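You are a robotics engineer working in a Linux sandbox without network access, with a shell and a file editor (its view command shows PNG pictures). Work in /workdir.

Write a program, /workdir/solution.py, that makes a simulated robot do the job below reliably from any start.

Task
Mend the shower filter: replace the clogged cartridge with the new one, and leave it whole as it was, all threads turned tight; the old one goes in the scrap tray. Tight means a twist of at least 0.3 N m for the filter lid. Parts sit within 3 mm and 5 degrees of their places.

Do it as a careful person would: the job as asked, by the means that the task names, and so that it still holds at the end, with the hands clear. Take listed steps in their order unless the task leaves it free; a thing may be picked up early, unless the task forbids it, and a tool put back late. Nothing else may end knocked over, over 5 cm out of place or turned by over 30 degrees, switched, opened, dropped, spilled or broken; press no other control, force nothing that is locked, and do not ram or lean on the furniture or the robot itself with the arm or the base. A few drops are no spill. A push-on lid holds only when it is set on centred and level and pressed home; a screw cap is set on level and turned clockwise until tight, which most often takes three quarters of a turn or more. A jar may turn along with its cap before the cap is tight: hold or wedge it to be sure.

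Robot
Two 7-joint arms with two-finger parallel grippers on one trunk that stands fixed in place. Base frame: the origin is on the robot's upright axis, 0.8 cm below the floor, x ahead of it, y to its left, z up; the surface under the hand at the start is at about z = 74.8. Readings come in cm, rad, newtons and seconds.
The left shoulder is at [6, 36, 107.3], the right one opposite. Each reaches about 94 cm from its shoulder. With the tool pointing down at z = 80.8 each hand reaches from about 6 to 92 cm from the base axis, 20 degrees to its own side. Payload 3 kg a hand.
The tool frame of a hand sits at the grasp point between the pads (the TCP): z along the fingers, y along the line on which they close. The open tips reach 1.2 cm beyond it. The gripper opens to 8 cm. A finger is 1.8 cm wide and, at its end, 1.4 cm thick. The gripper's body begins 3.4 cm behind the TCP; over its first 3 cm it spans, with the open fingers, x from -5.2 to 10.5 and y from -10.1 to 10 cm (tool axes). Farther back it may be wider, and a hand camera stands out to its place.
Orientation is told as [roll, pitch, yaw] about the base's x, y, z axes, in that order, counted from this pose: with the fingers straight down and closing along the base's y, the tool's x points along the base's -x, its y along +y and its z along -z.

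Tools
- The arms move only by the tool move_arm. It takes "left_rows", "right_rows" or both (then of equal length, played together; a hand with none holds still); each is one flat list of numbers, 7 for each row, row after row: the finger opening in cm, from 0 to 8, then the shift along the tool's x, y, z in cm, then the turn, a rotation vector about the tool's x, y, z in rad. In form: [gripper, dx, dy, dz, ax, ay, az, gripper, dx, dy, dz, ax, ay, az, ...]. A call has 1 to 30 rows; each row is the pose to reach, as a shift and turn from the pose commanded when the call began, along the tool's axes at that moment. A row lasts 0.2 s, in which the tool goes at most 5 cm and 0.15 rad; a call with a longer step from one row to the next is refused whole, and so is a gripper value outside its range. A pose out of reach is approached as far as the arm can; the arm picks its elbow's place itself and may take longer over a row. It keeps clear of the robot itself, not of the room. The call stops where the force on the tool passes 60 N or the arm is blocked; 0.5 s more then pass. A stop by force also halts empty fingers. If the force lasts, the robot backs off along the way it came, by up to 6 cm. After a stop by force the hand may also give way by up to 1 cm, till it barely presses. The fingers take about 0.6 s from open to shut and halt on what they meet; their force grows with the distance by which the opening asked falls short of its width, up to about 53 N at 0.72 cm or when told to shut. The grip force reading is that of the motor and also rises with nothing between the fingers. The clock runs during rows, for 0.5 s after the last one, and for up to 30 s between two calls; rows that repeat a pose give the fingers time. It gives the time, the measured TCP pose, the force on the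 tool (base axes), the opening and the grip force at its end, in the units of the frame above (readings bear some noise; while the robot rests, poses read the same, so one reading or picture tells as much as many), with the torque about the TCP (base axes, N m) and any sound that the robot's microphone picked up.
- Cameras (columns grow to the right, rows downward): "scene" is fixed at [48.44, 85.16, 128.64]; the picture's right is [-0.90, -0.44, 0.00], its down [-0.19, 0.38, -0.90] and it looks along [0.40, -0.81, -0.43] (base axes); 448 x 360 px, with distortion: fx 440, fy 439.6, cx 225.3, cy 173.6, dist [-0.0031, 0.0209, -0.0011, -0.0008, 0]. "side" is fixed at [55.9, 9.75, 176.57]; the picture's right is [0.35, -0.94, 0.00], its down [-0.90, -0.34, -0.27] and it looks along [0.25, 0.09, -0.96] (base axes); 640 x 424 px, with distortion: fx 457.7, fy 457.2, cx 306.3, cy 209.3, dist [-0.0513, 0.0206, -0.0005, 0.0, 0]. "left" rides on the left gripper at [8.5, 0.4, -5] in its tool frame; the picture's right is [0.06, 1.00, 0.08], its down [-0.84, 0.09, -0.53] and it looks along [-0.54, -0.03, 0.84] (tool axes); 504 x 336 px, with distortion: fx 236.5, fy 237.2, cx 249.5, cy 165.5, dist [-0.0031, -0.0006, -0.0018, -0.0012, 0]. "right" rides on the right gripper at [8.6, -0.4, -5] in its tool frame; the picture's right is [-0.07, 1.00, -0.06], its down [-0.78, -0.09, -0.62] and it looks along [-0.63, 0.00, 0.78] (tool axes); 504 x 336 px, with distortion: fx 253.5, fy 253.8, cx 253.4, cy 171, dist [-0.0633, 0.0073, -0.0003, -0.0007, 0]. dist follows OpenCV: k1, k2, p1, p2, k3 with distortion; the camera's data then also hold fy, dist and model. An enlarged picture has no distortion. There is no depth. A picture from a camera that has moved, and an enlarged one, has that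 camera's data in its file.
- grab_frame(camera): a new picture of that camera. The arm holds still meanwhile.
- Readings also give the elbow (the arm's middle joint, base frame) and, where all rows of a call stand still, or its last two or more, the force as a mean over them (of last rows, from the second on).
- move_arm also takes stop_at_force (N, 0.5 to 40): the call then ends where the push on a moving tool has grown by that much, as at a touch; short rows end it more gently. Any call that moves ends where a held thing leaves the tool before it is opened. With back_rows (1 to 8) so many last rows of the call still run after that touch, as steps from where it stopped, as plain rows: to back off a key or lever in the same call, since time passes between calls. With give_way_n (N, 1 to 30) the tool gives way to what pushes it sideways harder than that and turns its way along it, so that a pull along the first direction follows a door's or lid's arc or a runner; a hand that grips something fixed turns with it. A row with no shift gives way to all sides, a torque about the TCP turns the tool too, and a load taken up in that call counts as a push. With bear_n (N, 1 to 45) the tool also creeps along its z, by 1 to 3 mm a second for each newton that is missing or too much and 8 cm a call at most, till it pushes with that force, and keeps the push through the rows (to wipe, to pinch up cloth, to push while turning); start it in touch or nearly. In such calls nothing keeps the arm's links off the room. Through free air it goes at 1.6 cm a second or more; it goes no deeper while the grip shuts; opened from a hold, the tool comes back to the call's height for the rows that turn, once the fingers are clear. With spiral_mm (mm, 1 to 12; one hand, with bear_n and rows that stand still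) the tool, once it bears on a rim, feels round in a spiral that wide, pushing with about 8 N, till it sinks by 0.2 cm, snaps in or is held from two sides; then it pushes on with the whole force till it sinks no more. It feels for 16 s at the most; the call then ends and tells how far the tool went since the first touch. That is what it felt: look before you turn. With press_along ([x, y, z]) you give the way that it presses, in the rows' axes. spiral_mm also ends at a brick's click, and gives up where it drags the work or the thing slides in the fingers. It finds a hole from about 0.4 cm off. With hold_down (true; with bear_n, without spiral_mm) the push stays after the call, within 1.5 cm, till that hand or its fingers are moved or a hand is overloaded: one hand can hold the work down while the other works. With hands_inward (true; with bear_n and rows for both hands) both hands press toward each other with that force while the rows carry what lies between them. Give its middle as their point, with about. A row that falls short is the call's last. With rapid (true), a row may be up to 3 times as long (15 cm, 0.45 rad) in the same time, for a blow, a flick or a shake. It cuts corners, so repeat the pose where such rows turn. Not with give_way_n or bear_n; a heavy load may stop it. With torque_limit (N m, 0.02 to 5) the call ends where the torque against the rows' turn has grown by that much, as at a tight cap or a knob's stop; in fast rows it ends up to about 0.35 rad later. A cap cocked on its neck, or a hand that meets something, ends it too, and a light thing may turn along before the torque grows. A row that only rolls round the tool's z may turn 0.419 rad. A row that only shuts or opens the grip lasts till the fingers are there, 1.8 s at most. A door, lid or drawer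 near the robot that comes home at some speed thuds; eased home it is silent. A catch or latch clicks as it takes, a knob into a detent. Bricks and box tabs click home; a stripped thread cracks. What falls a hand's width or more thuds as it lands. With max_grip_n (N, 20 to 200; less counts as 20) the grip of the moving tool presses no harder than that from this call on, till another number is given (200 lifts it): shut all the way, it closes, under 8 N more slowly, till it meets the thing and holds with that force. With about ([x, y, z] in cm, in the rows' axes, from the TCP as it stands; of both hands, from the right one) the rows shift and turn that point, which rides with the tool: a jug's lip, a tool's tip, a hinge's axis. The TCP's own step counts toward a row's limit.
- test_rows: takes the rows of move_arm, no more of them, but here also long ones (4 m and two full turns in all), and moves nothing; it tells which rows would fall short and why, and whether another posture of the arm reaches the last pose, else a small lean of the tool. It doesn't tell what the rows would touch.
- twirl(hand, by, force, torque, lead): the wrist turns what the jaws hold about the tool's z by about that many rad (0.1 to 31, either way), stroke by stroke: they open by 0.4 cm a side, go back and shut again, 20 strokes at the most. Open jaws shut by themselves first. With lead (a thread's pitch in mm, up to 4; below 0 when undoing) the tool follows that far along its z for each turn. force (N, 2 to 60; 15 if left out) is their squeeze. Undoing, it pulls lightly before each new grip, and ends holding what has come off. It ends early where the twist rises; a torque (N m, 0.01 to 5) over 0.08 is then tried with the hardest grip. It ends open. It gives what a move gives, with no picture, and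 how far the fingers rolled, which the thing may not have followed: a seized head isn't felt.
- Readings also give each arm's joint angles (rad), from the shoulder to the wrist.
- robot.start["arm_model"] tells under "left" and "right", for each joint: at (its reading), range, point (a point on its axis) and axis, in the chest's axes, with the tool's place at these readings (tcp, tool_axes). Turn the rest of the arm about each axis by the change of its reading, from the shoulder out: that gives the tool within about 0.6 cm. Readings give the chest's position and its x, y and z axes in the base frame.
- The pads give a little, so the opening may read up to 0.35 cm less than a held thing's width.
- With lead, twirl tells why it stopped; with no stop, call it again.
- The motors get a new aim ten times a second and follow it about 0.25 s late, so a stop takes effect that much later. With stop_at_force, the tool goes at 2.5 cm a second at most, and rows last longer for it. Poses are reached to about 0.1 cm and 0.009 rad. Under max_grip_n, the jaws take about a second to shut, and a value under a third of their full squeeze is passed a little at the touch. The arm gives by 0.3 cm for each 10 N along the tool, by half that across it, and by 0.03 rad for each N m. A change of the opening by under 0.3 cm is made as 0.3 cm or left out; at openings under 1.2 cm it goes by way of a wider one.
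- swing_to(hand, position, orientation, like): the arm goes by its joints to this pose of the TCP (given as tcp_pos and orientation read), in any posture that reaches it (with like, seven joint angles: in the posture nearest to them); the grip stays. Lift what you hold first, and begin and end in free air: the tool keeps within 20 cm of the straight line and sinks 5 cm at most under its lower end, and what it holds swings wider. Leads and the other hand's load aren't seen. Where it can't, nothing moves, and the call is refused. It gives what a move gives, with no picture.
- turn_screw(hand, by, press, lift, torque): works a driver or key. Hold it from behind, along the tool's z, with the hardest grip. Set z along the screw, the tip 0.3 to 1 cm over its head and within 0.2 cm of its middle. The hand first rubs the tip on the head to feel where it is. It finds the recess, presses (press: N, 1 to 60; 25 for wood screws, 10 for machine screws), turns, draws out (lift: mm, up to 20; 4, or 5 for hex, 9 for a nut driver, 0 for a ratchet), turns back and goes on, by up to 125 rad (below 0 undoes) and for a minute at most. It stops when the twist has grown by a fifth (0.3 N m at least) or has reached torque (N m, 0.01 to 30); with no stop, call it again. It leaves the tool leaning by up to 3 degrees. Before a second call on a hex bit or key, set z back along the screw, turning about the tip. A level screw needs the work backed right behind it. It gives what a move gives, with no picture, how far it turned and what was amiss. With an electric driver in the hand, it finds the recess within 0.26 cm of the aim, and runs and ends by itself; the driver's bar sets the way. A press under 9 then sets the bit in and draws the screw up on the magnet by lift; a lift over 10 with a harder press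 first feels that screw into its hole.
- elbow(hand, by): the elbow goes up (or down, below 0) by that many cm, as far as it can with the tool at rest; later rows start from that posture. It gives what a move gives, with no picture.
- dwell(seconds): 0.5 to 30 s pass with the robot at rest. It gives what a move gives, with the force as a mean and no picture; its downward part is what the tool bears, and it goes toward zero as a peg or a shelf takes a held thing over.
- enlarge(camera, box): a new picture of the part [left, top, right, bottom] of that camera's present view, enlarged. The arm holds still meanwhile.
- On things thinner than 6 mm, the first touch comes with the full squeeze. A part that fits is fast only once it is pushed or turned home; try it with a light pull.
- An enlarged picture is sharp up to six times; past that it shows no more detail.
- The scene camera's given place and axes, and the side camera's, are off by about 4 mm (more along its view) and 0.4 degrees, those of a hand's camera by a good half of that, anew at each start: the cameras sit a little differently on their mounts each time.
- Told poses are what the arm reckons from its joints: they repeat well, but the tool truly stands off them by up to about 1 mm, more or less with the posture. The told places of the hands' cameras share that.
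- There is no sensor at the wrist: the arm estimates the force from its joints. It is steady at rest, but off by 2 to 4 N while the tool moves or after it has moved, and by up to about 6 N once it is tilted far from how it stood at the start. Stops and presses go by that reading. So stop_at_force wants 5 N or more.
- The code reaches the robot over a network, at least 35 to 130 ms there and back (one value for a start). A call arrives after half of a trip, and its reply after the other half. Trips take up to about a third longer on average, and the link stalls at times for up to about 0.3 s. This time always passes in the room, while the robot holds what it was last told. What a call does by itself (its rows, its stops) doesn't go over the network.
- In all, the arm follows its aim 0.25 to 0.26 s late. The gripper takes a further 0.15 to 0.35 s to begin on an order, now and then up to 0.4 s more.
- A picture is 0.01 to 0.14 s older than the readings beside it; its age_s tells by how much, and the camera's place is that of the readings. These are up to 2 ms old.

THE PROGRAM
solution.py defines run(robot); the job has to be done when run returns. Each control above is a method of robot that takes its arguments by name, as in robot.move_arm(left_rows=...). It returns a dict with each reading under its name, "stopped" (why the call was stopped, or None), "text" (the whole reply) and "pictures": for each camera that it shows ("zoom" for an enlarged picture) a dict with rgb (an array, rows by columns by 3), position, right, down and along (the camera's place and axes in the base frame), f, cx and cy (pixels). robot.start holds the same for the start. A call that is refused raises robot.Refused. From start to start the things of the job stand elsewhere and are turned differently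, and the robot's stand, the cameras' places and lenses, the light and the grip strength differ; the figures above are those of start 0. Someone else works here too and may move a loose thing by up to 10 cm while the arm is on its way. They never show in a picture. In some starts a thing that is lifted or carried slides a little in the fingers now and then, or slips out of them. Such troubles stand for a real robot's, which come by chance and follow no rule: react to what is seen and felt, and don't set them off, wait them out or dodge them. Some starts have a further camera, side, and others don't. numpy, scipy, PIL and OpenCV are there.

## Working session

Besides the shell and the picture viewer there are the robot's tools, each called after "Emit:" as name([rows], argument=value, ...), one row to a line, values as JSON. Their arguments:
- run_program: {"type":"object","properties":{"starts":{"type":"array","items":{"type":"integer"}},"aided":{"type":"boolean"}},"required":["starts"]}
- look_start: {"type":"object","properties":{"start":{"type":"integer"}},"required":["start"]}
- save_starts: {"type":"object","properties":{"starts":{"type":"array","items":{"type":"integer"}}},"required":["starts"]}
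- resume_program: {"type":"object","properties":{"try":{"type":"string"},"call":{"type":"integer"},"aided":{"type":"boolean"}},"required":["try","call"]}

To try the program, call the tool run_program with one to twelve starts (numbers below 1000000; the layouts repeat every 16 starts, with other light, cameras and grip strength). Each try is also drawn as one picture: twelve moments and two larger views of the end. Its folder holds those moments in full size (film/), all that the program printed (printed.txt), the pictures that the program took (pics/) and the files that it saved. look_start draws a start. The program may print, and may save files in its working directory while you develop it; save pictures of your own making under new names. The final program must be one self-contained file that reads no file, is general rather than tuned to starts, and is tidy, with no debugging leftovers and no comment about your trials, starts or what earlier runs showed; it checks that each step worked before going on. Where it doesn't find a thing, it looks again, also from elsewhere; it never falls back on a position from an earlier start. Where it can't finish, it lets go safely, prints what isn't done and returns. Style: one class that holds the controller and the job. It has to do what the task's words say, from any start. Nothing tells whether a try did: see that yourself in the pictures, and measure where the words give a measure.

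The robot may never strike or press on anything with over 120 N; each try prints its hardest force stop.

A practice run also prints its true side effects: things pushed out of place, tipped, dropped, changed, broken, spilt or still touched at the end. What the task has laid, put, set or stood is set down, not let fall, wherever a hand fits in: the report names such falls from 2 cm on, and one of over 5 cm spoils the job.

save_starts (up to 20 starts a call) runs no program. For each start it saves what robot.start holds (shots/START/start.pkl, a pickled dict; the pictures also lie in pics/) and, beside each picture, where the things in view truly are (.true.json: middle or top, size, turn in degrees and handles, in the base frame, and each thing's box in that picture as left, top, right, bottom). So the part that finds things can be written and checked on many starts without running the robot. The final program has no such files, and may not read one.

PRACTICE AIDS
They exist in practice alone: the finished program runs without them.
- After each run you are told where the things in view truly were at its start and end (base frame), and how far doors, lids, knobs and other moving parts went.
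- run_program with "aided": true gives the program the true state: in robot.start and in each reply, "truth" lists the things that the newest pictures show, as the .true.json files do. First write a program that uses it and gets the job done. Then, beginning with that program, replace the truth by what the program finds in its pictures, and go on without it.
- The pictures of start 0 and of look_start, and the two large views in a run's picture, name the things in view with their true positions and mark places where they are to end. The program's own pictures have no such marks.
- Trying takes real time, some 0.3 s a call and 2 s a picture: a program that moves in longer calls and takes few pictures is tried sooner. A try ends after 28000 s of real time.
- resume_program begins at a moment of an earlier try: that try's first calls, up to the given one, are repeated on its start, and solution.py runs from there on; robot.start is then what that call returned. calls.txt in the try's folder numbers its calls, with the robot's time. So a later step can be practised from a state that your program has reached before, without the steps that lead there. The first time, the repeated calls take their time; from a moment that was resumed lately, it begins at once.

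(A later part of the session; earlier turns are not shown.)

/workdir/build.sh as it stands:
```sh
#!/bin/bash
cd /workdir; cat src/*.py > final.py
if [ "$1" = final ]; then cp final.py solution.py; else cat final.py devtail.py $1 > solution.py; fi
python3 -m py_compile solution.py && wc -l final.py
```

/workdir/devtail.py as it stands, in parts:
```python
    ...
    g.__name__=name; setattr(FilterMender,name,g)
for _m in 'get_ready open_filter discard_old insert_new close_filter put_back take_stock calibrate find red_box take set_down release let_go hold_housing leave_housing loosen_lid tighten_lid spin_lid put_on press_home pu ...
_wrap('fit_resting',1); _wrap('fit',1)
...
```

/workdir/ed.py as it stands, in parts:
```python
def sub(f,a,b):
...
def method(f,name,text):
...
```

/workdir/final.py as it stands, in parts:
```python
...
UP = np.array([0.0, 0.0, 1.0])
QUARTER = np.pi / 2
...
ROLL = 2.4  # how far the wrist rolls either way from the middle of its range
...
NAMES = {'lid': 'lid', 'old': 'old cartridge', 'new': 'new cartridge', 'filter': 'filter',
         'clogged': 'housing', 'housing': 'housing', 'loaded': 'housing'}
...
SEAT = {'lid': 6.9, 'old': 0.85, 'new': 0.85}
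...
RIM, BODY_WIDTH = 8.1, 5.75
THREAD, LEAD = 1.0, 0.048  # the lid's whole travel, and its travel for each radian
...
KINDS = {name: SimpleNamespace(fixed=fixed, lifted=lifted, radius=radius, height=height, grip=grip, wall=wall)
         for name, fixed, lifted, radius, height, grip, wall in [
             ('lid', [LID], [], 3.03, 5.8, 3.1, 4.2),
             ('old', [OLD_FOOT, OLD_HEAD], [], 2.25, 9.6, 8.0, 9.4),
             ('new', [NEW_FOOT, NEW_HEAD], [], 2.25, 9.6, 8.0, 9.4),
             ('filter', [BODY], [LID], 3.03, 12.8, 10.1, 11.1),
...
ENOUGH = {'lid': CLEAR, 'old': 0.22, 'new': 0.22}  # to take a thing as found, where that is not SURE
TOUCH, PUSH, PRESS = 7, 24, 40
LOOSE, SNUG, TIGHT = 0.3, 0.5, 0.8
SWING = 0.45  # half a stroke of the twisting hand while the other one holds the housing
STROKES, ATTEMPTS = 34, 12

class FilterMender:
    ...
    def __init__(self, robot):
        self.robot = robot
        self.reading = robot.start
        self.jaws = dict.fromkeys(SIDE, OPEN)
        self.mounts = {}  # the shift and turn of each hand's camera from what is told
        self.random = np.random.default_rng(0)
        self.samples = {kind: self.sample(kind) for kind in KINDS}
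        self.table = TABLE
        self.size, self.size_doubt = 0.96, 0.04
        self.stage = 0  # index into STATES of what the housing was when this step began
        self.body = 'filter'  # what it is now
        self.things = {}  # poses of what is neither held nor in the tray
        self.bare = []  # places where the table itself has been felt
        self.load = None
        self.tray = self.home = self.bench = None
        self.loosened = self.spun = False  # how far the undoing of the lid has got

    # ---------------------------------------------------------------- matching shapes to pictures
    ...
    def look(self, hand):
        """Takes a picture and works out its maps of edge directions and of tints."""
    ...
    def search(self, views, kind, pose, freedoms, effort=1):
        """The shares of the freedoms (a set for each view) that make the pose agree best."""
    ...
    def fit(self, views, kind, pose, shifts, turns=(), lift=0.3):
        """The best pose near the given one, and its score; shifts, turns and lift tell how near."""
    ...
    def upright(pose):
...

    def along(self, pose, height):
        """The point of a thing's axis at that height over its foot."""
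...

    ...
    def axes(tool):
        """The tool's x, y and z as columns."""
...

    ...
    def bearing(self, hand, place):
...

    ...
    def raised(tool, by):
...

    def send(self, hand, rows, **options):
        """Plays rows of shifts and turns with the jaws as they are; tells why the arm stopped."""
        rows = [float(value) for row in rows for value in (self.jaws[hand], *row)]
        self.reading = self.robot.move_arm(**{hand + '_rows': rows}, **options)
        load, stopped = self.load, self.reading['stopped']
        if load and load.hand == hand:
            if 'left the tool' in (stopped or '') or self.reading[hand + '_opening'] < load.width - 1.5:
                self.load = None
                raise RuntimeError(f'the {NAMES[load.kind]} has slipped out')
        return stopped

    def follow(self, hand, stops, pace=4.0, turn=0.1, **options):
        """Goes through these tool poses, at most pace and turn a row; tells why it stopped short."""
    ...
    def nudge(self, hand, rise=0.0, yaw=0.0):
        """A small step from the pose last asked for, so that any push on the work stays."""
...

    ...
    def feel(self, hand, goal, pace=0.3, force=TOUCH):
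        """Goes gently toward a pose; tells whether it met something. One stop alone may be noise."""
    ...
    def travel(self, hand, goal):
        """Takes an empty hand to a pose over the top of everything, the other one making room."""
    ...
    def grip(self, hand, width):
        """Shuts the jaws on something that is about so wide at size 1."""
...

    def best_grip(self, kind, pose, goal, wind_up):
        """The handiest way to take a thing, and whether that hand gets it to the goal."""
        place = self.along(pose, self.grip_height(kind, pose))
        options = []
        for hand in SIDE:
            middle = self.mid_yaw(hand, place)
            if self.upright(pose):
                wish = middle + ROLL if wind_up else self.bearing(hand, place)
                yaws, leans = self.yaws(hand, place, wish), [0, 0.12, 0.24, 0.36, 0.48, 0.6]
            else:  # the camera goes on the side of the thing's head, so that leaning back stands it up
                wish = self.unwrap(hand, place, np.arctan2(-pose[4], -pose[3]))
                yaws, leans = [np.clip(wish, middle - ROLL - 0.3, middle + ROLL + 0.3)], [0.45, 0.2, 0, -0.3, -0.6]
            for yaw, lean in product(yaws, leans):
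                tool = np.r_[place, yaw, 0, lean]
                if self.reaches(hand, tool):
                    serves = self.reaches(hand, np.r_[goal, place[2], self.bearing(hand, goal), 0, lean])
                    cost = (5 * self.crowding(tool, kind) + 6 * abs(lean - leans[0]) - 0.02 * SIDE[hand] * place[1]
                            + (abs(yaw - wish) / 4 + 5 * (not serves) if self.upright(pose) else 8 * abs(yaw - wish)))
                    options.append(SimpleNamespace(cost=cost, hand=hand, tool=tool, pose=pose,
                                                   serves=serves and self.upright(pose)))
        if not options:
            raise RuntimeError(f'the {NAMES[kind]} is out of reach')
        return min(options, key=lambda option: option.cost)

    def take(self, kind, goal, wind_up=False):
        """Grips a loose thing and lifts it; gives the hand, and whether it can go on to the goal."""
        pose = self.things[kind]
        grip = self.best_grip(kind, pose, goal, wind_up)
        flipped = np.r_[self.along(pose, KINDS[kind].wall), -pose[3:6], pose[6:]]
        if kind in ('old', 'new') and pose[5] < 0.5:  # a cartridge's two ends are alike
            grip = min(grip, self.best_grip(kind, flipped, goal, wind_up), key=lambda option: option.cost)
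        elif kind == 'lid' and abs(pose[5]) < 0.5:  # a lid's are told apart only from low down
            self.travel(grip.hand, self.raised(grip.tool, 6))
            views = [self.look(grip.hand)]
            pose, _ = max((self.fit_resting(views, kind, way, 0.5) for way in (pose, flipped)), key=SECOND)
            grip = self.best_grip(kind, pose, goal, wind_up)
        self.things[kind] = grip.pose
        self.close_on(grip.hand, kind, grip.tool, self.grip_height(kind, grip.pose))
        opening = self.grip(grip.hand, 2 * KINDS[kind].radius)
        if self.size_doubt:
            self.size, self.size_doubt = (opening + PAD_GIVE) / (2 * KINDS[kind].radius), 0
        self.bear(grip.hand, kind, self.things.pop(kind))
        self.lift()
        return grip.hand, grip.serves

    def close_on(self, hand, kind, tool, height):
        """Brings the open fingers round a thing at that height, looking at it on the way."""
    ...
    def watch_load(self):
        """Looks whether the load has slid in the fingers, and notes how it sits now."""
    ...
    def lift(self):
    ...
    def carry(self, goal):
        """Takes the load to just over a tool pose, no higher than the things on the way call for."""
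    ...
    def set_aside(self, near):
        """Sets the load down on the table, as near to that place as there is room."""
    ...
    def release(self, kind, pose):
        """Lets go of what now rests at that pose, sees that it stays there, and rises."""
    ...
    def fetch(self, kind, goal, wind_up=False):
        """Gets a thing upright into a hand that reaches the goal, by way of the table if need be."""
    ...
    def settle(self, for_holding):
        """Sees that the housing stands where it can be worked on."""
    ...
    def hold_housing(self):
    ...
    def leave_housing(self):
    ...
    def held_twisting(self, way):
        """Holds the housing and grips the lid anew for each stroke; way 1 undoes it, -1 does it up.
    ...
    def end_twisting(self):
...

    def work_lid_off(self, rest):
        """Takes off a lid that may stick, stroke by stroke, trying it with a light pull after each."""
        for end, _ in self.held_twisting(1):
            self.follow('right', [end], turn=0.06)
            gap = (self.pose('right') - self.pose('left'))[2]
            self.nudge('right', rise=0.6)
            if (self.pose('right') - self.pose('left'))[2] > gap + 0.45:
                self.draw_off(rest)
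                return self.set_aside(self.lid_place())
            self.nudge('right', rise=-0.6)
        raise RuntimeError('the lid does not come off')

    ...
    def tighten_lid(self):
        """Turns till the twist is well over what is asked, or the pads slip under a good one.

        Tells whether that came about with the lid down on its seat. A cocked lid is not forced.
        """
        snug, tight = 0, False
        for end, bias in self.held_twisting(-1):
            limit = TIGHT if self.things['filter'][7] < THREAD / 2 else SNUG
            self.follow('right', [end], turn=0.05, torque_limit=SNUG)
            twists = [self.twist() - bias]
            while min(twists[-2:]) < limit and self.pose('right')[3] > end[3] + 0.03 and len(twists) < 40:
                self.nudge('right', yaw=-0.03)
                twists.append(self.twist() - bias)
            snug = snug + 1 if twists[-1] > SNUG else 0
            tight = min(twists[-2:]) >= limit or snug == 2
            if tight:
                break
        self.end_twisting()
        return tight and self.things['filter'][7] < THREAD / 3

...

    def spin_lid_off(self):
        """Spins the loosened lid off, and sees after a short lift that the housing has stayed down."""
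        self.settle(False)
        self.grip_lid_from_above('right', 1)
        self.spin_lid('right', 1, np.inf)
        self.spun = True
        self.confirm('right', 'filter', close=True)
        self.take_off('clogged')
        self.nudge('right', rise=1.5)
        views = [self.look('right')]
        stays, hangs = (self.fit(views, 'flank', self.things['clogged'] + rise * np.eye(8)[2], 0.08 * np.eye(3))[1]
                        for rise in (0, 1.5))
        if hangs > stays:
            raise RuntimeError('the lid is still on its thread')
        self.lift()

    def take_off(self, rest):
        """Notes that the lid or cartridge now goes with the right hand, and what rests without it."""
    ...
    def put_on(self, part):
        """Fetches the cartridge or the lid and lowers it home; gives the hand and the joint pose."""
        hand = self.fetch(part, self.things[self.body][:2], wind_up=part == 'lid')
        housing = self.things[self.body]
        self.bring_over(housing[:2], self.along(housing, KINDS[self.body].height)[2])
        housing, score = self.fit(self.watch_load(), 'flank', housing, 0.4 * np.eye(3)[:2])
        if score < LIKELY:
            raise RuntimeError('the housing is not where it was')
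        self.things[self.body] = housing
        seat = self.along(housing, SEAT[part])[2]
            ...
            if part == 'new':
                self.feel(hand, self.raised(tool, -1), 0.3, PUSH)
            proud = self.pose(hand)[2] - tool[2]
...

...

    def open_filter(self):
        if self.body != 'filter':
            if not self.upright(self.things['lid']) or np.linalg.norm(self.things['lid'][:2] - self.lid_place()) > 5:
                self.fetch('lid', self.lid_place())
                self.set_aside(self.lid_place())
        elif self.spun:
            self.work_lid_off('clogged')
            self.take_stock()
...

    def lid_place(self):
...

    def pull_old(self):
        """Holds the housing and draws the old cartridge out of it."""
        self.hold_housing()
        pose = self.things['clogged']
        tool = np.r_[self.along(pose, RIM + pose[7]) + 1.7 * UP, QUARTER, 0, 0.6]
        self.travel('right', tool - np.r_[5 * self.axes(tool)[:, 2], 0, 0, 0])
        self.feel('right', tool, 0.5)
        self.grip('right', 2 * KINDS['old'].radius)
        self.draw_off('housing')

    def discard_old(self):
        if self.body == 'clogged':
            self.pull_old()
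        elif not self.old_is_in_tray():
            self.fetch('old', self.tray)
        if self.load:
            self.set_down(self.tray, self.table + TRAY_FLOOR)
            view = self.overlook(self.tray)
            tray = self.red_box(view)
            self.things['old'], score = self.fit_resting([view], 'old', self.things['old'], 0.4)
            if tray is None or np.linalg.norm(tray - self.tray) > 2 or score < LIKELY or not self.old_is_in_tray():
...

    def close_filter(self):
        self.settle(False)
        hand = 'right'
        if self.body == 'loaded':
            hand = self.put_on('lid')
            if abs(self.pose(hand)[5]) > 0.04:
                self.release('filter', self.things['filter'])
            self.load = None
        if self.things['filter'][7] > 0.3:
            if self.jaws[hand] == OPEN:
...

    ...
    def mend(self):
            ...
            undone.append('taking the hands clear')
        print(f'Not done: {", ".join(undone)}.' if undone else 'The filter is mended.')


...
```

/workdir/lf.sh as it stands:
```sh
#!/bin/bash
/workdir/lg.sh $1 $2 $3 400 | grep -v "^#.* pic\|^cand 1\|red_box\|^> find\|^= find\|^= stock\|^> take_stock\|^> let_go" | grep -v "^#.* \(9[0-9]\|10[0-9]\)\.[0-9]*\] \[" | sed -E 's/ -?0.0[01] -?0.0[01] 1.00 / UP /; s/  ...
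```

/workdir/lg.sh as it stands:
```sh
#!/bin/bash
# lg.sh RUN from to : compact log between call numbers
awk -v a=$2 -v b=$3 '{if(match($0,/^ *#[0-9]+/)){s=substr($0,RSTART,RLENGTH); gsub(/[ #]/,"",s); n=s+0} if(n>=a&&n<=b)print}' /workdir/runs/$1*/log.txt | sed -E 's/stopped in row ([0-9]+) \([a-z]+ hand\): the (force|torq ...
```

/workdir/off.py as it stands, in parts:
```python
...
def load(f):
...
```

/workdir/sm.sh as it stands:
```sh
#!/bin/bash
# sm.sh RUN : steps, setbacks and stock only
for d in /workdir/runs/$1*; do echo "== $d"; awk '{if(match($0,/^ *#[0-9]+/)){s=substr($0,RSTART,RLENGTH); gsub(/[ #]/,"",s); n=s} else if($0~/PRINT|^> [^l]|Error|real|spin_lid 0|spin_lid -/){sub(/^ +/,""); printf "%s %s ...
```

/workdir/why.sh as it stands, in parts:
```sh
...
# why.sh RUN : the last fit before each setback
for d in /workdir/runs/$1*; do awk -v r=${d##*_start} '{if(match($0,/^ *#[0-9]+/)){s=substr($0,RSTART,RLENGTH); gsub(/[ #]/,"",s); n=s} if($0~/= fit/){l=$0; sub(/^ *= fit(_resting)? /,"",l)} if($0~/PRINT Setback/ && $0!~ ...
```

```bash
cd /workdir && cp -r src src_055 && cat ed.py && python3 - <<'E'
from ed import *
import re
def drop(f,name):
    import glob
    p=glob.glob(f'src/{f}_*.py')[0]; s=open(p).read()
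    m=re.search(r'    def '+name+r'\(.*?\n\n(?=    (def |@|# --))',s,re.S); assert m,name
    open(p,'w').write(s[:m.start()]+s[m.end():])
for n in 'loosen_lid draw_off spin_lid grip_lid_from_above'.split(): drop('f',n)
drop('d','roll')
method('f','work_lid_off','''    def unscrew_lid(self):
        """Undoes the lid till a light pull shows that it is off its thread."""
        for end, _ in self.held_twisting(1):
            self.follow('right', [end], turn=0.06)
            if self.things['filter'][7] > THREAD / 2:
                gap = (self.pose('right') - self.pose('left'))[2]
                self.nudge('right', rise=0.6)
                free = (self.pose('right') - self.pose('left'))[2] > gap + 0.45
                self.nudge('right', rise=-0.6)
                if free:
                    return self.end_twisting()
        raise RuntimeError('the lid does not come off')
''')
method('f','spin_lid_off','''    def remove_lid(self, rest):
        """Unscrews the lid, sees after a short lift that the housing stays down, and sets the lid aside."""
        self.unscrew_lid()
        pose = self.things['filter']
        tool = np.r_[0, 0, 0, self.bearing('right', pose), 0, LEANS[0]]
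        self.close_on('right', 'filter', tool, KINDS['filter'].grip + pose[7])
        self.grip('right', 2 * KINDS['lid'].radius)
        self.take_off(rest)
        self.nudge('right', rise=1.5)
        views = [self.look('right')]
        stays, hangs = (self.fit(views, 'flank', self.things[rest] + rise * np.eye(8)[2], 0.08 * np.eye(3))[1]
                        for rise in (0, 1.5))
        if hangs > stays:
            raise RuntimeError('the lid is still on its thread')
        self.lift()
        self.set_aside(self.lid_place())
''')
sub('f',"""            self.follow('right', [end], turn=0.05, torque_limit=SNUG)""","""            self.follow('right', [self.raised(end, -0.3)], turn=0.05, torque_limit=SNUG)""")
sub('f',"self.fetch(part, self.things[self.body][:2], wind_up=part == 'lid')","self.fetch(part, self.things[self.body][:2])")
sub('f',"self.feel(hand, self.raised(tool, -1), 0.3, PUSH)","self.feel(hand, self.raised(tool, -1), 0.3, PRESS if tried else PUSH)")
method('g','open_filter','''    def open_filter(self):
        if self.body == 'filter':
            self.remove_lid('clogged')
        elif not self.upright(self.things['lid']) or np.linalg.norm(self.things['lid'][:2] - self.lid_place()) > 5:
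            self.fetch('lid', self.lid_place())
            self.set_aside(self.lid_place())
''')
method('g','pull_old','''    def pull_old(self):
        """Holds the housing and draws the old cartridge out, turning it to and fro where it binds."""
        self.hold_housing()
        pose = self.things['clogged']
        tool = np.r_[self.along(pose, RIM + pose[7]) + 1.7 * UP, QUARTER, 0, 0.6]
        clear = tool[2] + (RIM - SEAT['old'] - pose[7]) * self.size + 1.6
        self.travel('right', tool - np.r_[5 * self.axes(tool)[:, 2], 0, 0, 0])
        self.feel('right', tool, 0.5)
        self.grip('right', 2 * KINDS['old'].radius)
        self.take_off('housing')
        for _ in range(STROKES):
            self.nudge('right', rise=0.7 * (self.pose('right')[2] < clear))
            if self.reading['right_force'][2] < -PULL:
                self.follow('right', self.pose('right') + np.outer([0.25, -0.25, 0], np.eye(6)[3]), turn=0.06)
            elif self.pose('right')[2] >= clear:
                self.watch_load()
                self.carry(tool + [3, -7, 0, 0, 0, 0])
                return self.leave_housing()
        raise RuntimeError('the old cartridge does not come out')
''')
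method('g','close_filter','''    def close_filter(self):
        if self.body == 'loaded':
            self.settle(True)
            self.put_on('lid')
            self.release('filter', self.things['filter'])
        if not self.tighten_lid():
            self.remove_lid('loaded')
            raise RuntimeError('the lid did not go down on its seat')
''')
sub('e','def best_grip(self, kind, pose, goal, wind_up):','def best_grip(self, kind, pose, goal):')
sub('e',"""                wish = middle + ROLL if wind_up else self.bearing(hand, place)
                yaws, leans = self.yaws(hand, place, wish), [0, 0.12, 0.24, 0.36, 0.48, 0.6]""","""                wish = self.bearing(hand, place)
                yaws, leans = self.yaws(hand, place, wish), sorted(LEANS) if kind == 'new' else LEANS""")
import glob
p=glob.glob('src/e_*')[0]; s=open(p).read(); s=s.replace(', wind_up=False','').replace(', wind_up',''); open(p,'w').write(s)
sub('a',"""        self.loosened = self.spun = False  # how far the undoing of the lid has got
""","")
sub('a',"""TOUCH, PUSH, PRESS = 7, 24, 40
LOOSE, SNUG, TIGHT = 0.3, 0.5, 0.8""","""TOUCH, PULL, PUSH, PRESS = 7, 11, 24, 40
SNUG, TIGHT = 0.5, 0.8
LEANS = [0.3, 0.42, 0.54, 0.15, 0]  # of a grip from above; pads in line with a part's ribs may catch on them""")
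sub('a','STROKES, ATTEMPTS = 34, 12','STROKES, ATTEMPTS = 42, 12')
sub('d',"""        if load and load.hand == hand:
            if 'left the tool' in (stopped or '') or self.reading[hand + '_opening'] < load.width - 1.5:
                self.load = None
                raise RuntimeError(f'the {NAMES[load.kind]} has slipped out')""","""        if load and ('left the tool' in (stopped or '') or self.reading[load.hand + '_opening'] < load.width - 1.5):
            self.load = None
            raise RuntimeError(f'the {NAMES[load.kind]} has slipped out')""")
E
./build.sh; grep -n "spin\|loosen\|wind_up\|LOOSE" final.py; sed -i 's/loosen_lid tighten_lid spin_lid put_on press_home pull_old lift work_lid_off spin_lid_off draw_off/unscrew_lid tighten_lid remove_lid put_on press_home pull_old lift/' devtail.py; ./build.sh
```

```text
def sub(f,a,b):
    import glob; f=glob.glob('/workdir/src/'+f+'*')[0] if len(f)==1 else f
    s=open(f).read(); assert s.count(a)==1,(f,a,s.count(a)); open(f,'w').write(s.replace(a,b))
def method(f,name,text):
    import glob,re; f=glob.glob('/workdir/src/'+f+'*')[0]; s=open(f).read()
    m=re.search(r'(    @staticmethod\n)?    def '+name+r'\(.*?(?=^    (def |@|# -)|^def |\Z)',s,re.S|re.M); assert m,name
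    open(f,'w').write(s[:m.start()]+(text.strip('\n')+'\n\n' if text else '')+s[m.end():])
1136 final.py
1136 final.py
```

```bash
cd /workdir && python3 - <<'E'
from ed import *
sub('d',"""        load, stopped = self.load, self.reading['stopped']
        if load and ('left the tool' in (stopped or '') or self.reading[load.hand + '_opening'] < load.width - 1.5):
            self.load = None
            raise RuntimeError(f'the {NAMES[load.kind]} has slipped out')""","""        load, stopped = self.load, self.reading['stopped'] or ''
        if load:
            told = 'left the tool' in stopped and f'{load.hand} hand' in stopped
            if told or self.reading[load.hand + '_opening'] < load.width - 1.5:
                self.load = None
                raise RuntimeError(f'the {NAMES[load.kind]} has slipped out')""")
E
grep -ho "stopped in.*left the tool" runs/04*/log.txt | sed -E 's/row [0-9]+/row/' | sort | uniq -c; ./sm.sh 04[0-3] | sed 's/Setback: the //g; s/ is not where it was./ MOVED/g; s/ has slipped out./ SLIP/g; s/The filter is mended./OK/; s/ cartridge//g' | cut -c1-150
```

```text
      3 stopped in row (left hand): the held thing left the tool
      8 stopped in row (right hand): the held thing left the tool
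== /workdir/runs/040_start19
2 > take_stock; 18 > get_ready; 56 > open_filter; 226 > discard_old; 256 > insert_new; 288 > close_filter; 315 = spin_lid 0.58; 376 PRINT tighten True
== /workdir/runs/040_start21
2 > take_stock; 18 > get_ready; 57 > open_filter; 223 > discard_old; 253 > insert_new; 285 > close_filter; 312 = spin_lid 0.57; 393 PRINT tighten True
== /workdir/runs/040_start23
2 > take_stock; 18 > get_ready; 31 PRINT filter has slid to the fingertips.; 37 > take_stock; 53 > get_ready; 88 > open_filter; 260 > discard_old; 290
== /workdir/runs/040_start29
2 > take_stock; 18 > get_ready; 56 > open_filter; 258 > discard_old; 288 > insert_new; 319 > close_filter; 346 = spin_lid 0.41; 427 PRINT tighten True
== /workdir/runs/041_start100
2 > take_stock; 18 > get_ready; 56 > open_filter; 115 = spin_lid 0.75; 129 > discard_old; 160 > insert_new; 192 > close_filter; 219 = spin_lid 0.42; 2
== /workdir/runs/041_start101
2 > take_stock; 18 > get_ready; 57 > open_filter; 123 = spin_lid 0.89; 137 > discard_old; 168 > insert_new; 199 > close_filter; 203 PRINT lid MOVED; 2
== /workdir/runs/041_start102
2 > take_stock; 18 > get_ready; 56 > open_filter; 123 = spin_lid 0.93; 137 > discard_old; 168 > insert_new; 178 PRINT new SLIP; 180 > take_stock; 203 
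== /workdir/runs/041_start103
2 > take_stock; 18 > get_ready; 57 > open_filter; 123 = spin_lid 0.75; 137 > discard_old; 168 > insert_new; 201 > close_filter; 228 = spin_lid 0.42; 3
== /workdir/runs/041_start104
2 > take_stock; 19 > get_ready; 57 > open_filter; 116 = spin_lid 0.73; 130 > discard_old; 186 > insert_new; 190 PRINT housing MOVED; 192 > take_stock;
== /workdir/runs/041_start105
2 > take_stock; 19 > get_ready; 57 > open_filter; 116 = spin_lid 0.60; 130 > discard_old; 178 > insert_new; 210 > close_filter; 237 = spin_lid 0.37; 2
== /workdir/runs/041_start106
2 > take_stock; 18 > get_ready; 56 > open_filter; 115 = spin_lid 0.78; 119 PRINT lid SLIP; 122 > take_stock; 143 > open_filter; 236 > discard_old; 257
== /workdir/runs/041_start107
2 > take_stock; 18 > get_ready; 57 > open_filter; 115 = spin_lid 0.72; 129 > discard_old; 165 > insert_new; 240 > close_filter; 268 = spin_lid 0.46; 3
== /workdir/runs/041_start108
2 > take_stock; 18 > get_ready; 56 > open_filter; 114 = spin_lid 0.71; 128 > discard_old; 159 > insert_new; 191 > close_filter; 219 = spin_lid 0.44; 2
== /workdir/runs/041_start109
2 > take_stock; 18 > get_ready; 56 > open_filter; 99 = spin_lid -0.01; 102 PRINT lid is still on its thread.; 109 > take_stock; 126 > open_filter; 340
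== /workdir/runs/041_start110
2 > take_stock; 18 > get_ready; 57 > open_filter; 123 = spin_lid 0.90; 137 > discard_old; 168 > insert_new; 199 > close_filter; 226 = spin_lid 0.41; 3
== /workdir/runs/041_start111
2 > take_stock; 19 > get_ready; 57 > open_filter; 115 = spin_lid 0.72; 129 > discard_old; 160 > insert_new; 192 > close_filter; 219 = spin_lid 0.47; 2
== /workdir/runs/042_start106
2 > take_stock; 18 > get_ready; 56 > open_filter; 115 = spin_lid 0.89; 129 > discard_old; 160 > insert_new; 170 PRINT new SLIP; 172 > take_stock; 191 
== /workdir/runs/042_start112
2 > take_stock; 18 > get_ready; 56 > open_filter; 114 = spin_lid 0.51; 128 > discard_old; 141 PRINT old SLIP; 147 > take_stock; 169 > discard_old; 204
== /workdir/runs/042_start113
2 > take_stock; 18 > get_ready; 56 > open_filter; 115 = spin_lid 0.61; 129 > discard_old; 160 > insert_new; 191 > close_filter; 218 = spin_lid 0.44; 2
== /workdir/runs/042_start114
2 > take_stock; 18 > get_ready; 56 > open_filter; 76 PRINT filter MOVED; 80 > take_stock; 97 > open_filter; 122 = spin_lid 0.23; 125 PRINT lid is stil
== /workdir/runs/042_start115
2 > take_stock; 40 > get_ready; 78 > open_filter; 145 = spin_lid 0.77; 159 > discard_old; 190 > insert_new; 224 > close_filter; 273 PRINT lid does not
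== /workdir/runs/042_start116
2 > take_stock; 18 > get_ready; 56 > open_filter; 114 = spin_lid 0.73; 128 > discard_old; 142 PRINT old has slid to the fingertips.; 152 > take_stock;
== /workdir/runs/042_start117
2 > take_stock; 18 > get_ready; 57 > open_filter; 77 PRINT filter MOVED; 81 > take_stock; 98 > open_filter; 139 = spin_lid 0.78; 153 > discard_old; 18
== /workdir/runs/042_start118
2 > take_stock; 18 > get_ready; 56 > open_filter; 123 = spin_lid 0.83; 137 > discard_old; 168 > insert_new; 249 > close_filter; 277 = spin_lid 0.40; 3
== /workdir/runs/042_start119
2 > take_stock; 18 > get_ready; 57 > open_filter; 123 = spin_lid 0.73; 137 > discard_old; 168 > insert_new; 199 > close_filter; 226 = spin_lid 0.35; 3
== /workdir/runs/042_start120
2 > take_stock; 77 > get_ready; 91 PRINT filter SLIP; 93 > take_stock; 115 > get_ready; 130 PRINT filter MOVED; 132 > take_stock; 153 > get_ready; 170
== /workdir/runs/042_start121
2 > take_stock; 31 > get_ready; 69 > open_filter; 128 = spin_lid 0.41; 134 PRINT lid SLIP; 137 > take_stock; 159 > open_filter; 175 > discard_old; 222
== /workdir/runs/042_start122
2 > take_stock; 18 > get_ready; 56 > open_filter; 114 = spin_lid 0.73; 128 > discard_old; 159 > insert_new; 191 > close_filter; 218 = spin_lid 0.46; 2
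== /workdir/runs/043_start120
2 > take_stock; 31 > get_ready; 70 > open_filter; 129 = spin_lid 0.80; 144 > discard_old; 176 > insert_new; 242 PRINT new does not go on the housing.;
== /workdir/runs/043_start123
2 > take_stock; 18 > get_ready; 58 > open_filter; 116 = spin_lid 0.72; 131 > discard_old; 163 > insert_new; 196 > close_filter; 223 = spin_lid 0.43; 2
== /workdir/runs/043_start124
2 > take_stock; 18 > get_ready; 57 > open_filter; 116 = spin_lid 0.79; 131 > discard_old; 163 > insert_new; 173 PRINT new SLIP; 175 > take_stock; 199 
== /workdir/runs/043_start125
2 > take_stock; 18 > get_ready; 57 > open_filter; 146 > discard_old; 178 > insert_new; 210 > close_filter; 237 = spin_lid 0.50; 318 > put_back; 338 PR
== /workdir/runs/043_start126
2 > take_stock; 18 > get_ready; 58 > open_filter; 100 = spin_lid -0.01; 103 PRINT lid is still on its thread.; 110 > take_stock; 127 > open_filter; 31
== /workdir/runs/043_start127
2 > take_stock; 19 > get_ready; 58 > open_filter; 108 = spin_lid 0.52; 152 > discard_old; 168 PRINT right hand has no proper grip.; 174 > take_stock; 
== /workdir/runs/043_start128
2 > take_stock; 18 > get_ready; 57 > open_filter; 115 = spin_lid 0.64; 130 > discard_old; 162 > insert_new; 195 > close_filter; 222 = spin_lid 0.44; 2
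== /workdir/runs/043_start129
2 > take_stock; 27 > get_ready; 67 > open_filter; 126 = spin_lid 0.62; 170 > discard_old; 184 PRINT right hand has no proper grip.; 190 > take_stock; 
== /workdir/runs/043_start130
2 > take_stock; 18 > get_ready; 57 > open_filter; 123 = spin_lid 0.90; 138 > discard_old; 170 > insert_new; 203 > close_filter; 231 = spin_lid 0.46; 3
== /workdir/runs/043_start131
2 > take_stock; 18 > get_ready; 57 > open_filter; 111 PRINT filter MOVED; 113 > take_stock; 130 > open_filter; 147 = spin_lid 0.19; 162 > discard_old;
== /workdir/runs/043_start132
2 > take_stock; 18 > get_ready; 57 > open_filter; 100 = spin_lid -0.14; 103 PRINT lid is still on its thread.; 110 > take_stock; 127 > open_filter; 23
== /workdir/runs/043_start133
2 > take_stock; 18 > get_ready; 58 > open_filter; 129 = spin_lid 0.81; 144 > discard_old; 176 > insert_new; 211 > close_filter; 238 = spin_lid 0.47; 3
```

```bash
cd /workdir && cat > sb.sh <<'E'
#!/bin/bash
# setbacks only
for d in /workdir/runs/$1*; do echo "${d##*_start}: $(sed 's/Setback: the //g; s/ is not where it was./ MOVED/g; s/ has slipped out./ SLIP/g; s/The filter is mended./OK/; s/ cartridge//g' $d/printed.txt | tr '\n' ' ' | cut -c1-${2:-260})"; done
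E
chmod +x sb.sh; ./lf.sh 042_start114 70 77 140 | tail -8;  ./lf.sh 043_start131 103 111 140 | tail -9; ./lf.sh 042_start115 236 246 140 | head -14; ./build.sh
```

```text
#72 r n16 [66.27 -0.58 84.27] [-0.002 -0.92 2.019] F [0.7 -2.8 -2.6] tw 0.07 o 5.67 
#73 r n3 [66.27 -0.59 84.28] [0.004 -0.92 2.014] F [2.0 -1.5 -2.6] tw 0.06 o 7.99 
#74 r n6 [68.94 -6.09 89.01] [0.005 -0.92 2.013] F [1.3 -0.9 -2.5] tw -0.01 o 7.99 
> leave_housing
> unhand left filter
#75 l n3 [66.18 -0.0 80.03] [-0.003 1.431 1.569] F [1.6 -1.5 1.7] tw 0.01 o 7.97 
= rest filter ([67.09 -0.97 74.97 UP 0.94 0.55],0.19) T [67.4 -0.5] foot 74.9 tilt 0 yaw -107.0 |  foot 81.5 yaw -4.0
PRINT Setback: the filter is not where it was.
#104 r n1 [65.84 -0.63 83.68] [-0.003 -0.002 -1.051] F [0.9 -1.7 0.1] tw 0.06 o 6.26 
#105 r n3 [65.86 -0.62 83.71] [-0.003 -0.002 -1.051] F [1.3 -1.1 -0.5] tw 0.07 o 5.35 
#106 r n2 [65.91 -0.55 83.66] [-0.01 -0.002 -1.051] F [-1.9 -3.0 11.3] tw 0.06 o 5.35 
#107 r n20 [65.99 -0.48 83.9] [-0.004 0.005 -2.548] F [1.6 0.5 10.0] tw -0.05 o 5.35 
#108 r n2 [65.86 -0.52 83.93] [-0.003 0.0 -2.548] F [0.1 1.0 0.0] tw -0.05 o 5.35 
#109 r n3 [65.82 -0.63 83.87] [-0.003 0.0 -2.548] F [-0.6 -0.3 -1.3] tw -0.02 o 6.24 
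#110 r n12 [65.87 -0.6 83.91] [-0.004 0.0 -1.065] F [-0.2 -1.6 -0.5] tw -0.01 o 6.24 
= rest filter ([65.94 -1.65 74.35 UP 0.88 1.00],0.04) T [72.4 -1.1] foot 74.3 tilt 0 yaw -78.0 |  foot 81.1 yaw 49.0
PRINT Setback: the filter is not where it was.
#236 r n2 [63.93 -0.15 88.84] [0.002 0.004 -2.817] F [-0.3 1.1 0.4] tw -0.01 o 5.4 
= fit lid ([63.99 -0.14 86.15 UP 0.87 0.00],0.45) T [64.0 -0.1] foot 86.1 tilt 0 yaw -63.0
= fit lid ([63.99 -0.14 86.14 UP 0.87 0.00],0.44) T [64.0 -0.1] foot 86.1 tilt 0 yaw -63.0
= fit flank ([63.31 -0.98 74.35 UP 0.87 0.86],0.28) T [64.1 -0.4] foot 74.3 tilt 0 yaw 130.0
#238 r n1 [63.19 -0.96 88.8] [0.002 0.004 -2.817] F [-0.2 2.9 -0.3] tw -0.01 o 5.4 
#239 r n16 [63.34 -1.01 86.21] [-0.007 0.002 -2.817] F [-1.9 2.3 1.0] tw -0.04 o 5.4 STOP9 force
#240 r n19 [63.32 -0.9 86.21] [-0.003 0.007 -2.815] F [-1.8 2.7 2.6] tw -0.04 o 5.4 STOP4 force
#241 r n3 [63.26 -0.98 87.1] [-0.005 0.005 -2.817] F [-1.2 2.7 -0.3] tw -0.04 o 5.4 
#242 r n1 [63.17 -0.88 87.06] [-0.002 -0.002 -2.817] F [-1.0 2.1 -0.1] tw -0.02 o 5.4 
#243 r n12 [63.16 -0.84 86.19] [0.002 0.005 -2.817] F [1.1 1.8 0.1] tw 0.05 o 5.4 STOP5 force
#244 r n19 [63.17 -0.82 86.19] [0.002 0.005 -2.817] F [0.6 1.3 1.2] tw 0.05 o 5.4 STOP4 force
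#245 r n3 [63.15 -0.84 87.12] [0.003 0.005 -2.817] F [0.7 1.6 0.6] tw -0.03 o 5.4 
#246 r n1 [63.26 -1.25 87.1] [0.003 0.005 -2.817] F [0.9 2.1 0.5] tw -0.01 o 5.4 
1138 final.py
```

```bash
cd /workdir && python3 - <<'E'
from ed import *
method('g','close_filter','''    def close_filter(self):
        if self.body == 'loaded':
            self.settle(False)
            hand = self.put_on('lid')
            press, turn = np.diag([0, 0, -0.5, -1.2, 0, 0])[2:4]
            self.follow(hand, self.pose(hand) + [press, press + turn, turn], 0.4, 0.06)  # starts the thread
            self.release('filter', self.things['filter'])
        if not self.tighten_lid():
            self.remove_lid('loaded')
            raise RuntimeError('the lid did not go down on its seat')
''')
sub('f',"""        self.unscrew_lid()
        pose = self.things['filter']
""","""        if not self.unscrewed:
            self.unscrew_lid()
        pose = self.things['filter']
""")
sub('f',"""        self.take_off(rest)
        self.nudge('right', rise=1.5)""","""        self.take_off(rest)
        self.unscrewed = False
        self.nudge('right', rise=1.5)""")
sub('f',"""                free = (self.pose('right') - self.pose('left'))[2] > gap + 0.45
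                self.nudge('right', rise=-0.6)
                if free:""","""                self.unscrewed = (self.pose('right') - self.pose('left'))[2] > gap + 0.45
                self.nudge('right', rise=-0.6)
                if self.unscrewed:""")
sub('a',"""        self.tray = self.home = self.bench = None
""","""        self.tray = self.home = self.bench = None
        self.unscrewed = False  # whether the lid sits loose on the housing
""")
E
./build.sh
```

```text
1143 final.py
```

Emit:
run_program(starts=[127,129,132,120,126,117,115,131,134,135,136,137], aided=true)

```text
start 127: the program ran to its end; ended at 950 s after 426 calls; force stops 0; side effects: none; picture: runs/056_start127/film.png
truly, at the start (base frame, cm): new cartridge middle [79.7, 21.4, 80.2], turned -60.0 degrees; filter lid middle [78.8, -2.4, 85.2], turned 175.0 degrees; scrap tray top [81.2, -18.9, 76.1], turned 95.0 degrees; scrap tray middle [81.2, -18.9, 77.2], turned 95.0 degrees
truly, at the end (base frame, cm): new cartridge middle [78.8, -2.8, 81.1], turned -135.0 degrees; filter lid middle [78.8, -2.8, 84.9], turned 63.0 degrees; clogged cartridge middle [81.4, -19.2, 80.6], turned -105.0 degrees; scrap tray top [81.2, -18.9, 76.1], turned 95.0 degrees; scrap tray middle [81.2, -18.9, 77.2], turned 95.0 degrees; filter housing middle [78.8, -2.8, 79.6], turned 178.0 degrees
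[426] The filter is mended.

start 129: the program ran to its end; ended at 893 s after 404 calls; force stops 0; side effects: none; picture: runs/056_start129/film.png
truly, at the start (base frame, cm): new cartridge middle [77.6, 34.0, 80.0], turned 126.0 degrees; filter lid middle [80.3, 11.2, 85.1], turned 141.0 degrees; scrap tray top [82.5, -8.2, 75.7], turned 93.0 degrees; scrap tray middle [82.5, -8.2, 76.8], turned 93.0 degrees; filter housing middle [80.3, 11.2, 79.3], turned -101.0 degrees; shower filter kit board middle [82.5, 10.3, 74.8], turned -87.0 degrees
truly, at the end (base frame, cm): new cartridge middle [80.6, 11.5, 80.8], turned 84.0 degrees; filter lid middle [80.5, 11.6, 84.9], turned -118.0 degrees; clogged cartridge middle [82.1, -8.0, 80.4], turned -119.0 degrees; scrap tray top [82.5, -8.2, 75.7], turned 93.0 degrees; filter housing middle [80.5, 11.6, 79.3], turned -143.0 degrees; scrap tray middle [82.5, -8.2, 76.8], turned 93.0 degrees; shower filter kit board middle [82.5, 10.3, 74.8], turned -87.0 degrees
[404] The filter is mended.

start 132: the program ran to its end; ended at 994 s after 458 calls; force stops 0; side effects: none; picture: runs/056_start132/film.png
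truly, at the start (base frame, cm): new cartridge middle [75.3, 31.4, 80.3], turned -102.0 degrees; filter lid middle [80.3, 11.8, 85.5], turned 15.0 degrees; scrap tray top [83.8, -3.6, 75.9], turned 97.0 degrees
truly, at the end (base frame, cm): new cartridge middle [80.3, 11.9, 81.2], turned -118.0 degrees; filter lid middle [80.3, 11.8, 85.4], turned -71.0 degrees; clogged cartridge middle [84.4, -3.8, 80.7], turned -112.0 degrees; scrap tray top [83.8, -3.6, 75.9], turned 97.0 degrees; filter housing middle [80.3, 11.8, 79.6], turned -85.0 degrees; shower filter kit board middle [81.4, 14.0, 75.0], turned -83.0 degrees
[30] Setback: the filter has slid to the fingertips.
[458] The filter is mended.

start 120: the program ran to its end; ended at 2536 s after 1090 calls; force stops 1, the hardest at 66 N; side effects: none; picture: runs/056_start120/film.png
truly, at the start (base frame, cm): new cartridge middle [81.4, 13.1, 78.9], turned 65.0 degrees; filter lid middle [80.6, -5.6, 83.4], turned -91.0 degrees; scrap tray top [82.7, -21.6, 74.9], turned 85.0 degrees; filter housing middle [80.6, -5.6, 78.2], turned -91.0 degrees; scrap tray middle [82.7, -21.6, 76.0], turned 85.0 degrees
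truly, at the end (base frame, cm): new cartridge middle [80.8, -5.6, 79.6], turned 58.0 degrees; filter lid middle [80.7, -5.6, 83.4], turned -89.0 degrees; clogged cartridge middle [82.9, -21.3, 79.2], turned -19.0 degrees; scrap tray top [82.8, -21.6, 74.9], turned 85.0 degrees; scrap tray middle [82.8, -21.6, 76.0], turned 85.0 degrees; filter housing middle [80.7, -5.6, 78.2], turned 19.0 degrees
[185] Setback: the lid is still on its thread.
[469] Setback: the lid does not come off.
[578] Setback: the lid is still on its thread.
[632] Setback: the lid is still on its thread.
[675] Setback: the filter is not where it was.
[710] Setback: the lid has slipped out.
[814] Setback: the lid is not where it was.
[1090] The filter is mended.

start 126: the program ran to its end; ended at 1054 s after 459 calls; force stops 1, the hardest at 64 N; side effects: none; picture: runs/056_start126/film.png
truly, at the start (base frame, cm): new cartridge middle [75.0, 29.7, 79.5], turned 92.0 degrees; filter lid middle [77.9, 11.1, 84.3], turned -71.0 degrees; scrap tray top [81.5, -5.4, 75.3], turned 99.0 degrees; scrap tray middle [81.5, -5.4, 76.5], turned 99.0 degrees; filter housing middle [77.9, 11.1, 78.8], turned -71.0 degrees; shower filter kit board middle [81.2, 10.4, 74.3], turned -85.0 degrees
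truly, at the end (base frame, cm): new cartridge middle [77.9, 10.9, 80.3], turned 50.0 degrees; filter lid middle [77.9, 11.0, 84.3], turned -91.0 degrees; clogged cartridge middle [81.2, -5.6, 79.9], turned -86.0 degrees; scrap tray top [81.5, -5.4, 75.3], turned 99.0 degrees; filter housing middle [77.9, 11.0, 78.8], turned -111.0 degrees; shower filter kit board middle [81.2, 10.4, 74.3], turned -85.0 degrees; scrap tray middle [81.5, -5.4, 76.5], turned 99.0 degrees
[459] The filter is mended.

start 117: the program ran to its end; ended at 972 s after 433 calls; force stops 0; side effects: none; picture: runs/056_start117/film.png
truly, at the start (base frame, cm): new cartridge middle [79.8, 30.0, 79.4], turned -106.0 degrees; filter lid middle [79.2, 4.7, 84.8], turned 161.0 degrees; scrap tray top [82.2, -10.7, 74.9], turned 85.0 degrees; scrap tray middle [82.2, -10.7, 76.0], turned 85.0 degrees; filter housing middle [79.2, 4.7, 78.6], turned -91.0 degrees; shower filter kit board middle [82.8, 5.9, 73.9], turned -89.0 degrees
truly, at the end (base frame, cm): new cartridge middle [79.3, 4.7, 80.3], turned -133.0 degrees; filter lid middle [79.3, 4.7, 84.6], turned -104.0 degrees; clogged cartridge middle [81.4, -10.8, 79.8], turned -90.0 degrees; scrap tray top [82.2, -10.7, 74.9], turned 85.0 degrees; scrap tray middle [82.2, -10.7, 76.0], turned 85.0 degrees; filter housing middle [79.3, 4.7, 78.6], turned -117.0 degrees; shower filter kit board middle [82.8, 5.9, 73.9], turned -89.0 degrees
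[433] The filter is mended.

start 115: the program ran to its end; ended at 1068 s after 476 calls; force stops 0; side effects: none; picture: runs/056_start115/film.png
truly, at the start (base frame, cm): new cartridge middle [77.5, 32.2, 79.8], turned -42.0 degrees; filter lid middle [80.3, 14.0, 84.2], turned -85.0 degrees; scrap tray top [84.3, -2.3, 75.9], turned 97.0 degrees
truly, at the end (base frame, cm): new cartridge middle [80.5, 14.3, 80.5], turned -55.0 degrees; filter lid middle [80.4, 14.3, 84.2], turned -41.0 degrees; clogged cartridge middle [84.4, -2.2, 80.1], turned -82.0 degrees; scrap tray top [84.3, -2.3, 75.9], turned 97.0 degrees; filter housing middle [80.4, 14.3, 79.1], turned -60.0 degrees; shower filter kit board middle [82.7, 13.7, 74.9], turned -84.0 degrees
[193] Setback: the lid is still on its thread.
[476] The filter is mended.

start 131: the program ran to its end; ended at 932 s after 411 calls; force stops 0; side effects: none; picture: runs/056_start131/film.png
truly, at the start (base frame, cm): new cartridge middle [77.5, 32.2, 79.8], turned -42.0 degrees; filter lid middle [80.3, 14.0, 84.2], turned -85.0 degrees; scrap tray top [84.3, -2.3, 75.9], turned 97.0 degrees; scrap tray middle [84.3, -2.3, 76.9], turned 97.0 degrees
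truly, at the end (base frame, cm): new cartridge middle [80.4, 14.0, 80.5], turned -57.0 degrees; filter lid middle [80.3, 14.0, 84.2], turned -96.0 degrees; clogged cartridge middle [84.0, -2.2, 80.1], turned -121.0 degrees; scrap tray top [84.3, -2.3, 75.9], turned 97.0 degrees; filter housing middle [80.3, 14.0, 79.1], turned -103.0 degrees; shower filter kit board middle [82.7, 13.7, 74.9], turned -84.0 degrees
[411] The filter is mended.

start 134: the program ran to its end; ended at 1128 s after 498 calls; force stops 0; side effects: none; picture: runs/056_start134/film.png
truly, at the start (base frame, cm): new cartridge middle [76.8, 35.2, 80.9], turned 50.0 degrees; filter lid middle [80.2, 11.2, 85.9], turned -70.0 degrees; scrap tray top [83.8, -4.3, 76.5], turned 98.0 degrees; scrap tray middle [83.8, -4.3, 77.6], turned 98.0 degrees
truly, at the end (base frame, cm): new cartridge middle [80.3, 11.3, 81.7], turned 45.0 degrees; filter lid middle [80.3, 11.2, 85.9], turned 55.0 degrees; clogged cartridge middle [84.1, -4.0, 81.3], turned -40.0 degrees; scrap tray top [83.8, -4.3, 76.5], turned 98.0 degrees; filter housing middle [80.3, 11.2, 80.1], turned -10.0 degrees; shower filter kit board middle [82.6, 12.6, 75.5], turned -84.0 degrees; scrap tray middle [83.8, -4.3, 77.6], turned 98.0 degrees
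[199] Setback: the lid has slid to the fingertips.
[498] The filter is mended.

start 135: the program ran to its end; ended at 1194 s after 518 calls; force stops 0; side effects: none; picture: runs/056_start135/film.png
truly, at the start (base frame, cm): new cartridge middle [76.7, 28.5, 79.3], turned 9.0 degrees; filter lid middle [77.9, 3.6, 84.2], turned 36.0 degrees; scrap tray top [82.1, -13.1, 75.2], turned 104.0 degrees; filter housing middle [77.9, 3.7, 78.6], turned -88.0 degrees; shower filter kit board middle [81.5, 6.0, 74.1], turned -87.0 degrees
truly, at the end (base frame, cm): new cartridge middle [78.0, 3.5, 80.1], turned -3.0 degrees; filter lid middle [77.9, 3.6, 84.1], turned -10.0 degrees; clogged cartridge middle [82.4, -13.0, 79.7], turned -62.0 degrees; scrap tray top [82.1, -13.1, 75.2], turned 104.0 degrees; scrap tray middle [82.1, -13.1, 76.4], turned 104.0 degrees; filter housing middle [77.9, 3.6, 78.6], turned -56.0 degrees; shower filter kit board middle [81.5, 6.0, 74.1], turned -87.0 degrees
[189] Setback: the lid is still on its thread.
[239] Setback: the filter is not where it was.
[518] The filter is mended.

start 136: the program ran to its end; ended at 1816 s after 755 calls; force stops 0; side effects: filter housing was pushed out of place; picture: runs/056_start136/film.png
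truly, at the start (base frame, cm): new cartridge middle [81.4, 13.1, 78.9], turned 65.0 degrees; filter lid middle [80.6, -5.6, 83.4], turned -91.0 degrees; scrap tray top [82.7, -21.6, 74.9], turned 85.0 degrees
truly, at the end (base frame, cm): new cartridge middle [66.8, -0.9, 82.6], turned 58.0 degrees; filter lid middle [64.6, -20.0, 76.0], turned -85.0 degrees; clogged cartridge middle [83.2, -21.4, 79.2], turned -62.0 degrees; scrap tray top [82.8, -21.6, 74.9], turned 85.0 degrees; scrap tray middle [82.8, -21.6, 76.0], turned 85.0 degrees; filter housing middle [66.5, -0.7, 77.1], turned -47.0 degrees
[173] Setback: the lid is still on its thread.
[232] Setback: the lid is still on its thread.
[274] Setback: the filter is not where it was.
[341] Setback: the old cartridge has slid to the fingertips.
[441] Setback: the fingers met something over the housing.
[469] Setback: the new cartridge is not in its seat.
[497] Setback: the new cartridge is not in its seat.
[524] Setback: the new cartridge is not in its seat.
[558] Setback: the housing is not where it was.
[591] Setback: the new cartridge is not in its seat.
[618] Setback: the new cartridge is not in its seat.
[645] Setback: the new cartridge is not in its seat.
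[671] Setback: the new cartridge is not in its seat.
[697] Setback: the new cartridge is not in its seat.
[724] Setback: the new cartridge is not in its seat.
[754] Setback: the new cartridge is not in its seat.
[755] Not done: seating the new cartridge, screwing the lid tight, putting the filter back.

start 137: the program ran to its end; ended at 1133 s after 525 calls; force stops 0; side effects: none; picture: runs/056_start137/film.png
truly, at the start (base frame, cm): new cartridge middle [81.7, 11.7, 79.1], turned -171.0 degrees; filter lid middle [82.8, -11.7, 84.0], turned -101.0 degrees; scrap tray top [83.7, -25.7, 74.8], turned 88.0 degrees; scrap tray middle [83.7, -25.7, 76.0], turned 88.0 degrees; filter housing middle [82.8, -11.7, 78.4], turned -101.0 degrees
truly, at the end (base frame, cm): new cartridge middle [82.7, -11.9, 79.9], turned 170.0 degrees; filter lid middle [82.9, -11.8, 84.0], turned -37.0 degrees; clogged cartridge middle [84.0, -25.4, 79.5], turned -85.0 degrees; scrap tray top [83.7, -25.7, 74.8], turned 88.0 degrees; scrap tray middle [83.7, -25.7, 76.0], turned 88.0 degrees; filter housing middle [82.9, -11.8, 78.4], turned -89.0 degrees; shower filter kit board middle [85.5, -9.0, 73.8], turned -90.0 degrees
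[203] Setback: the lid is still on its thread.
[246] Setback: the filter is not where it was.
[525] The filter is mended.
```

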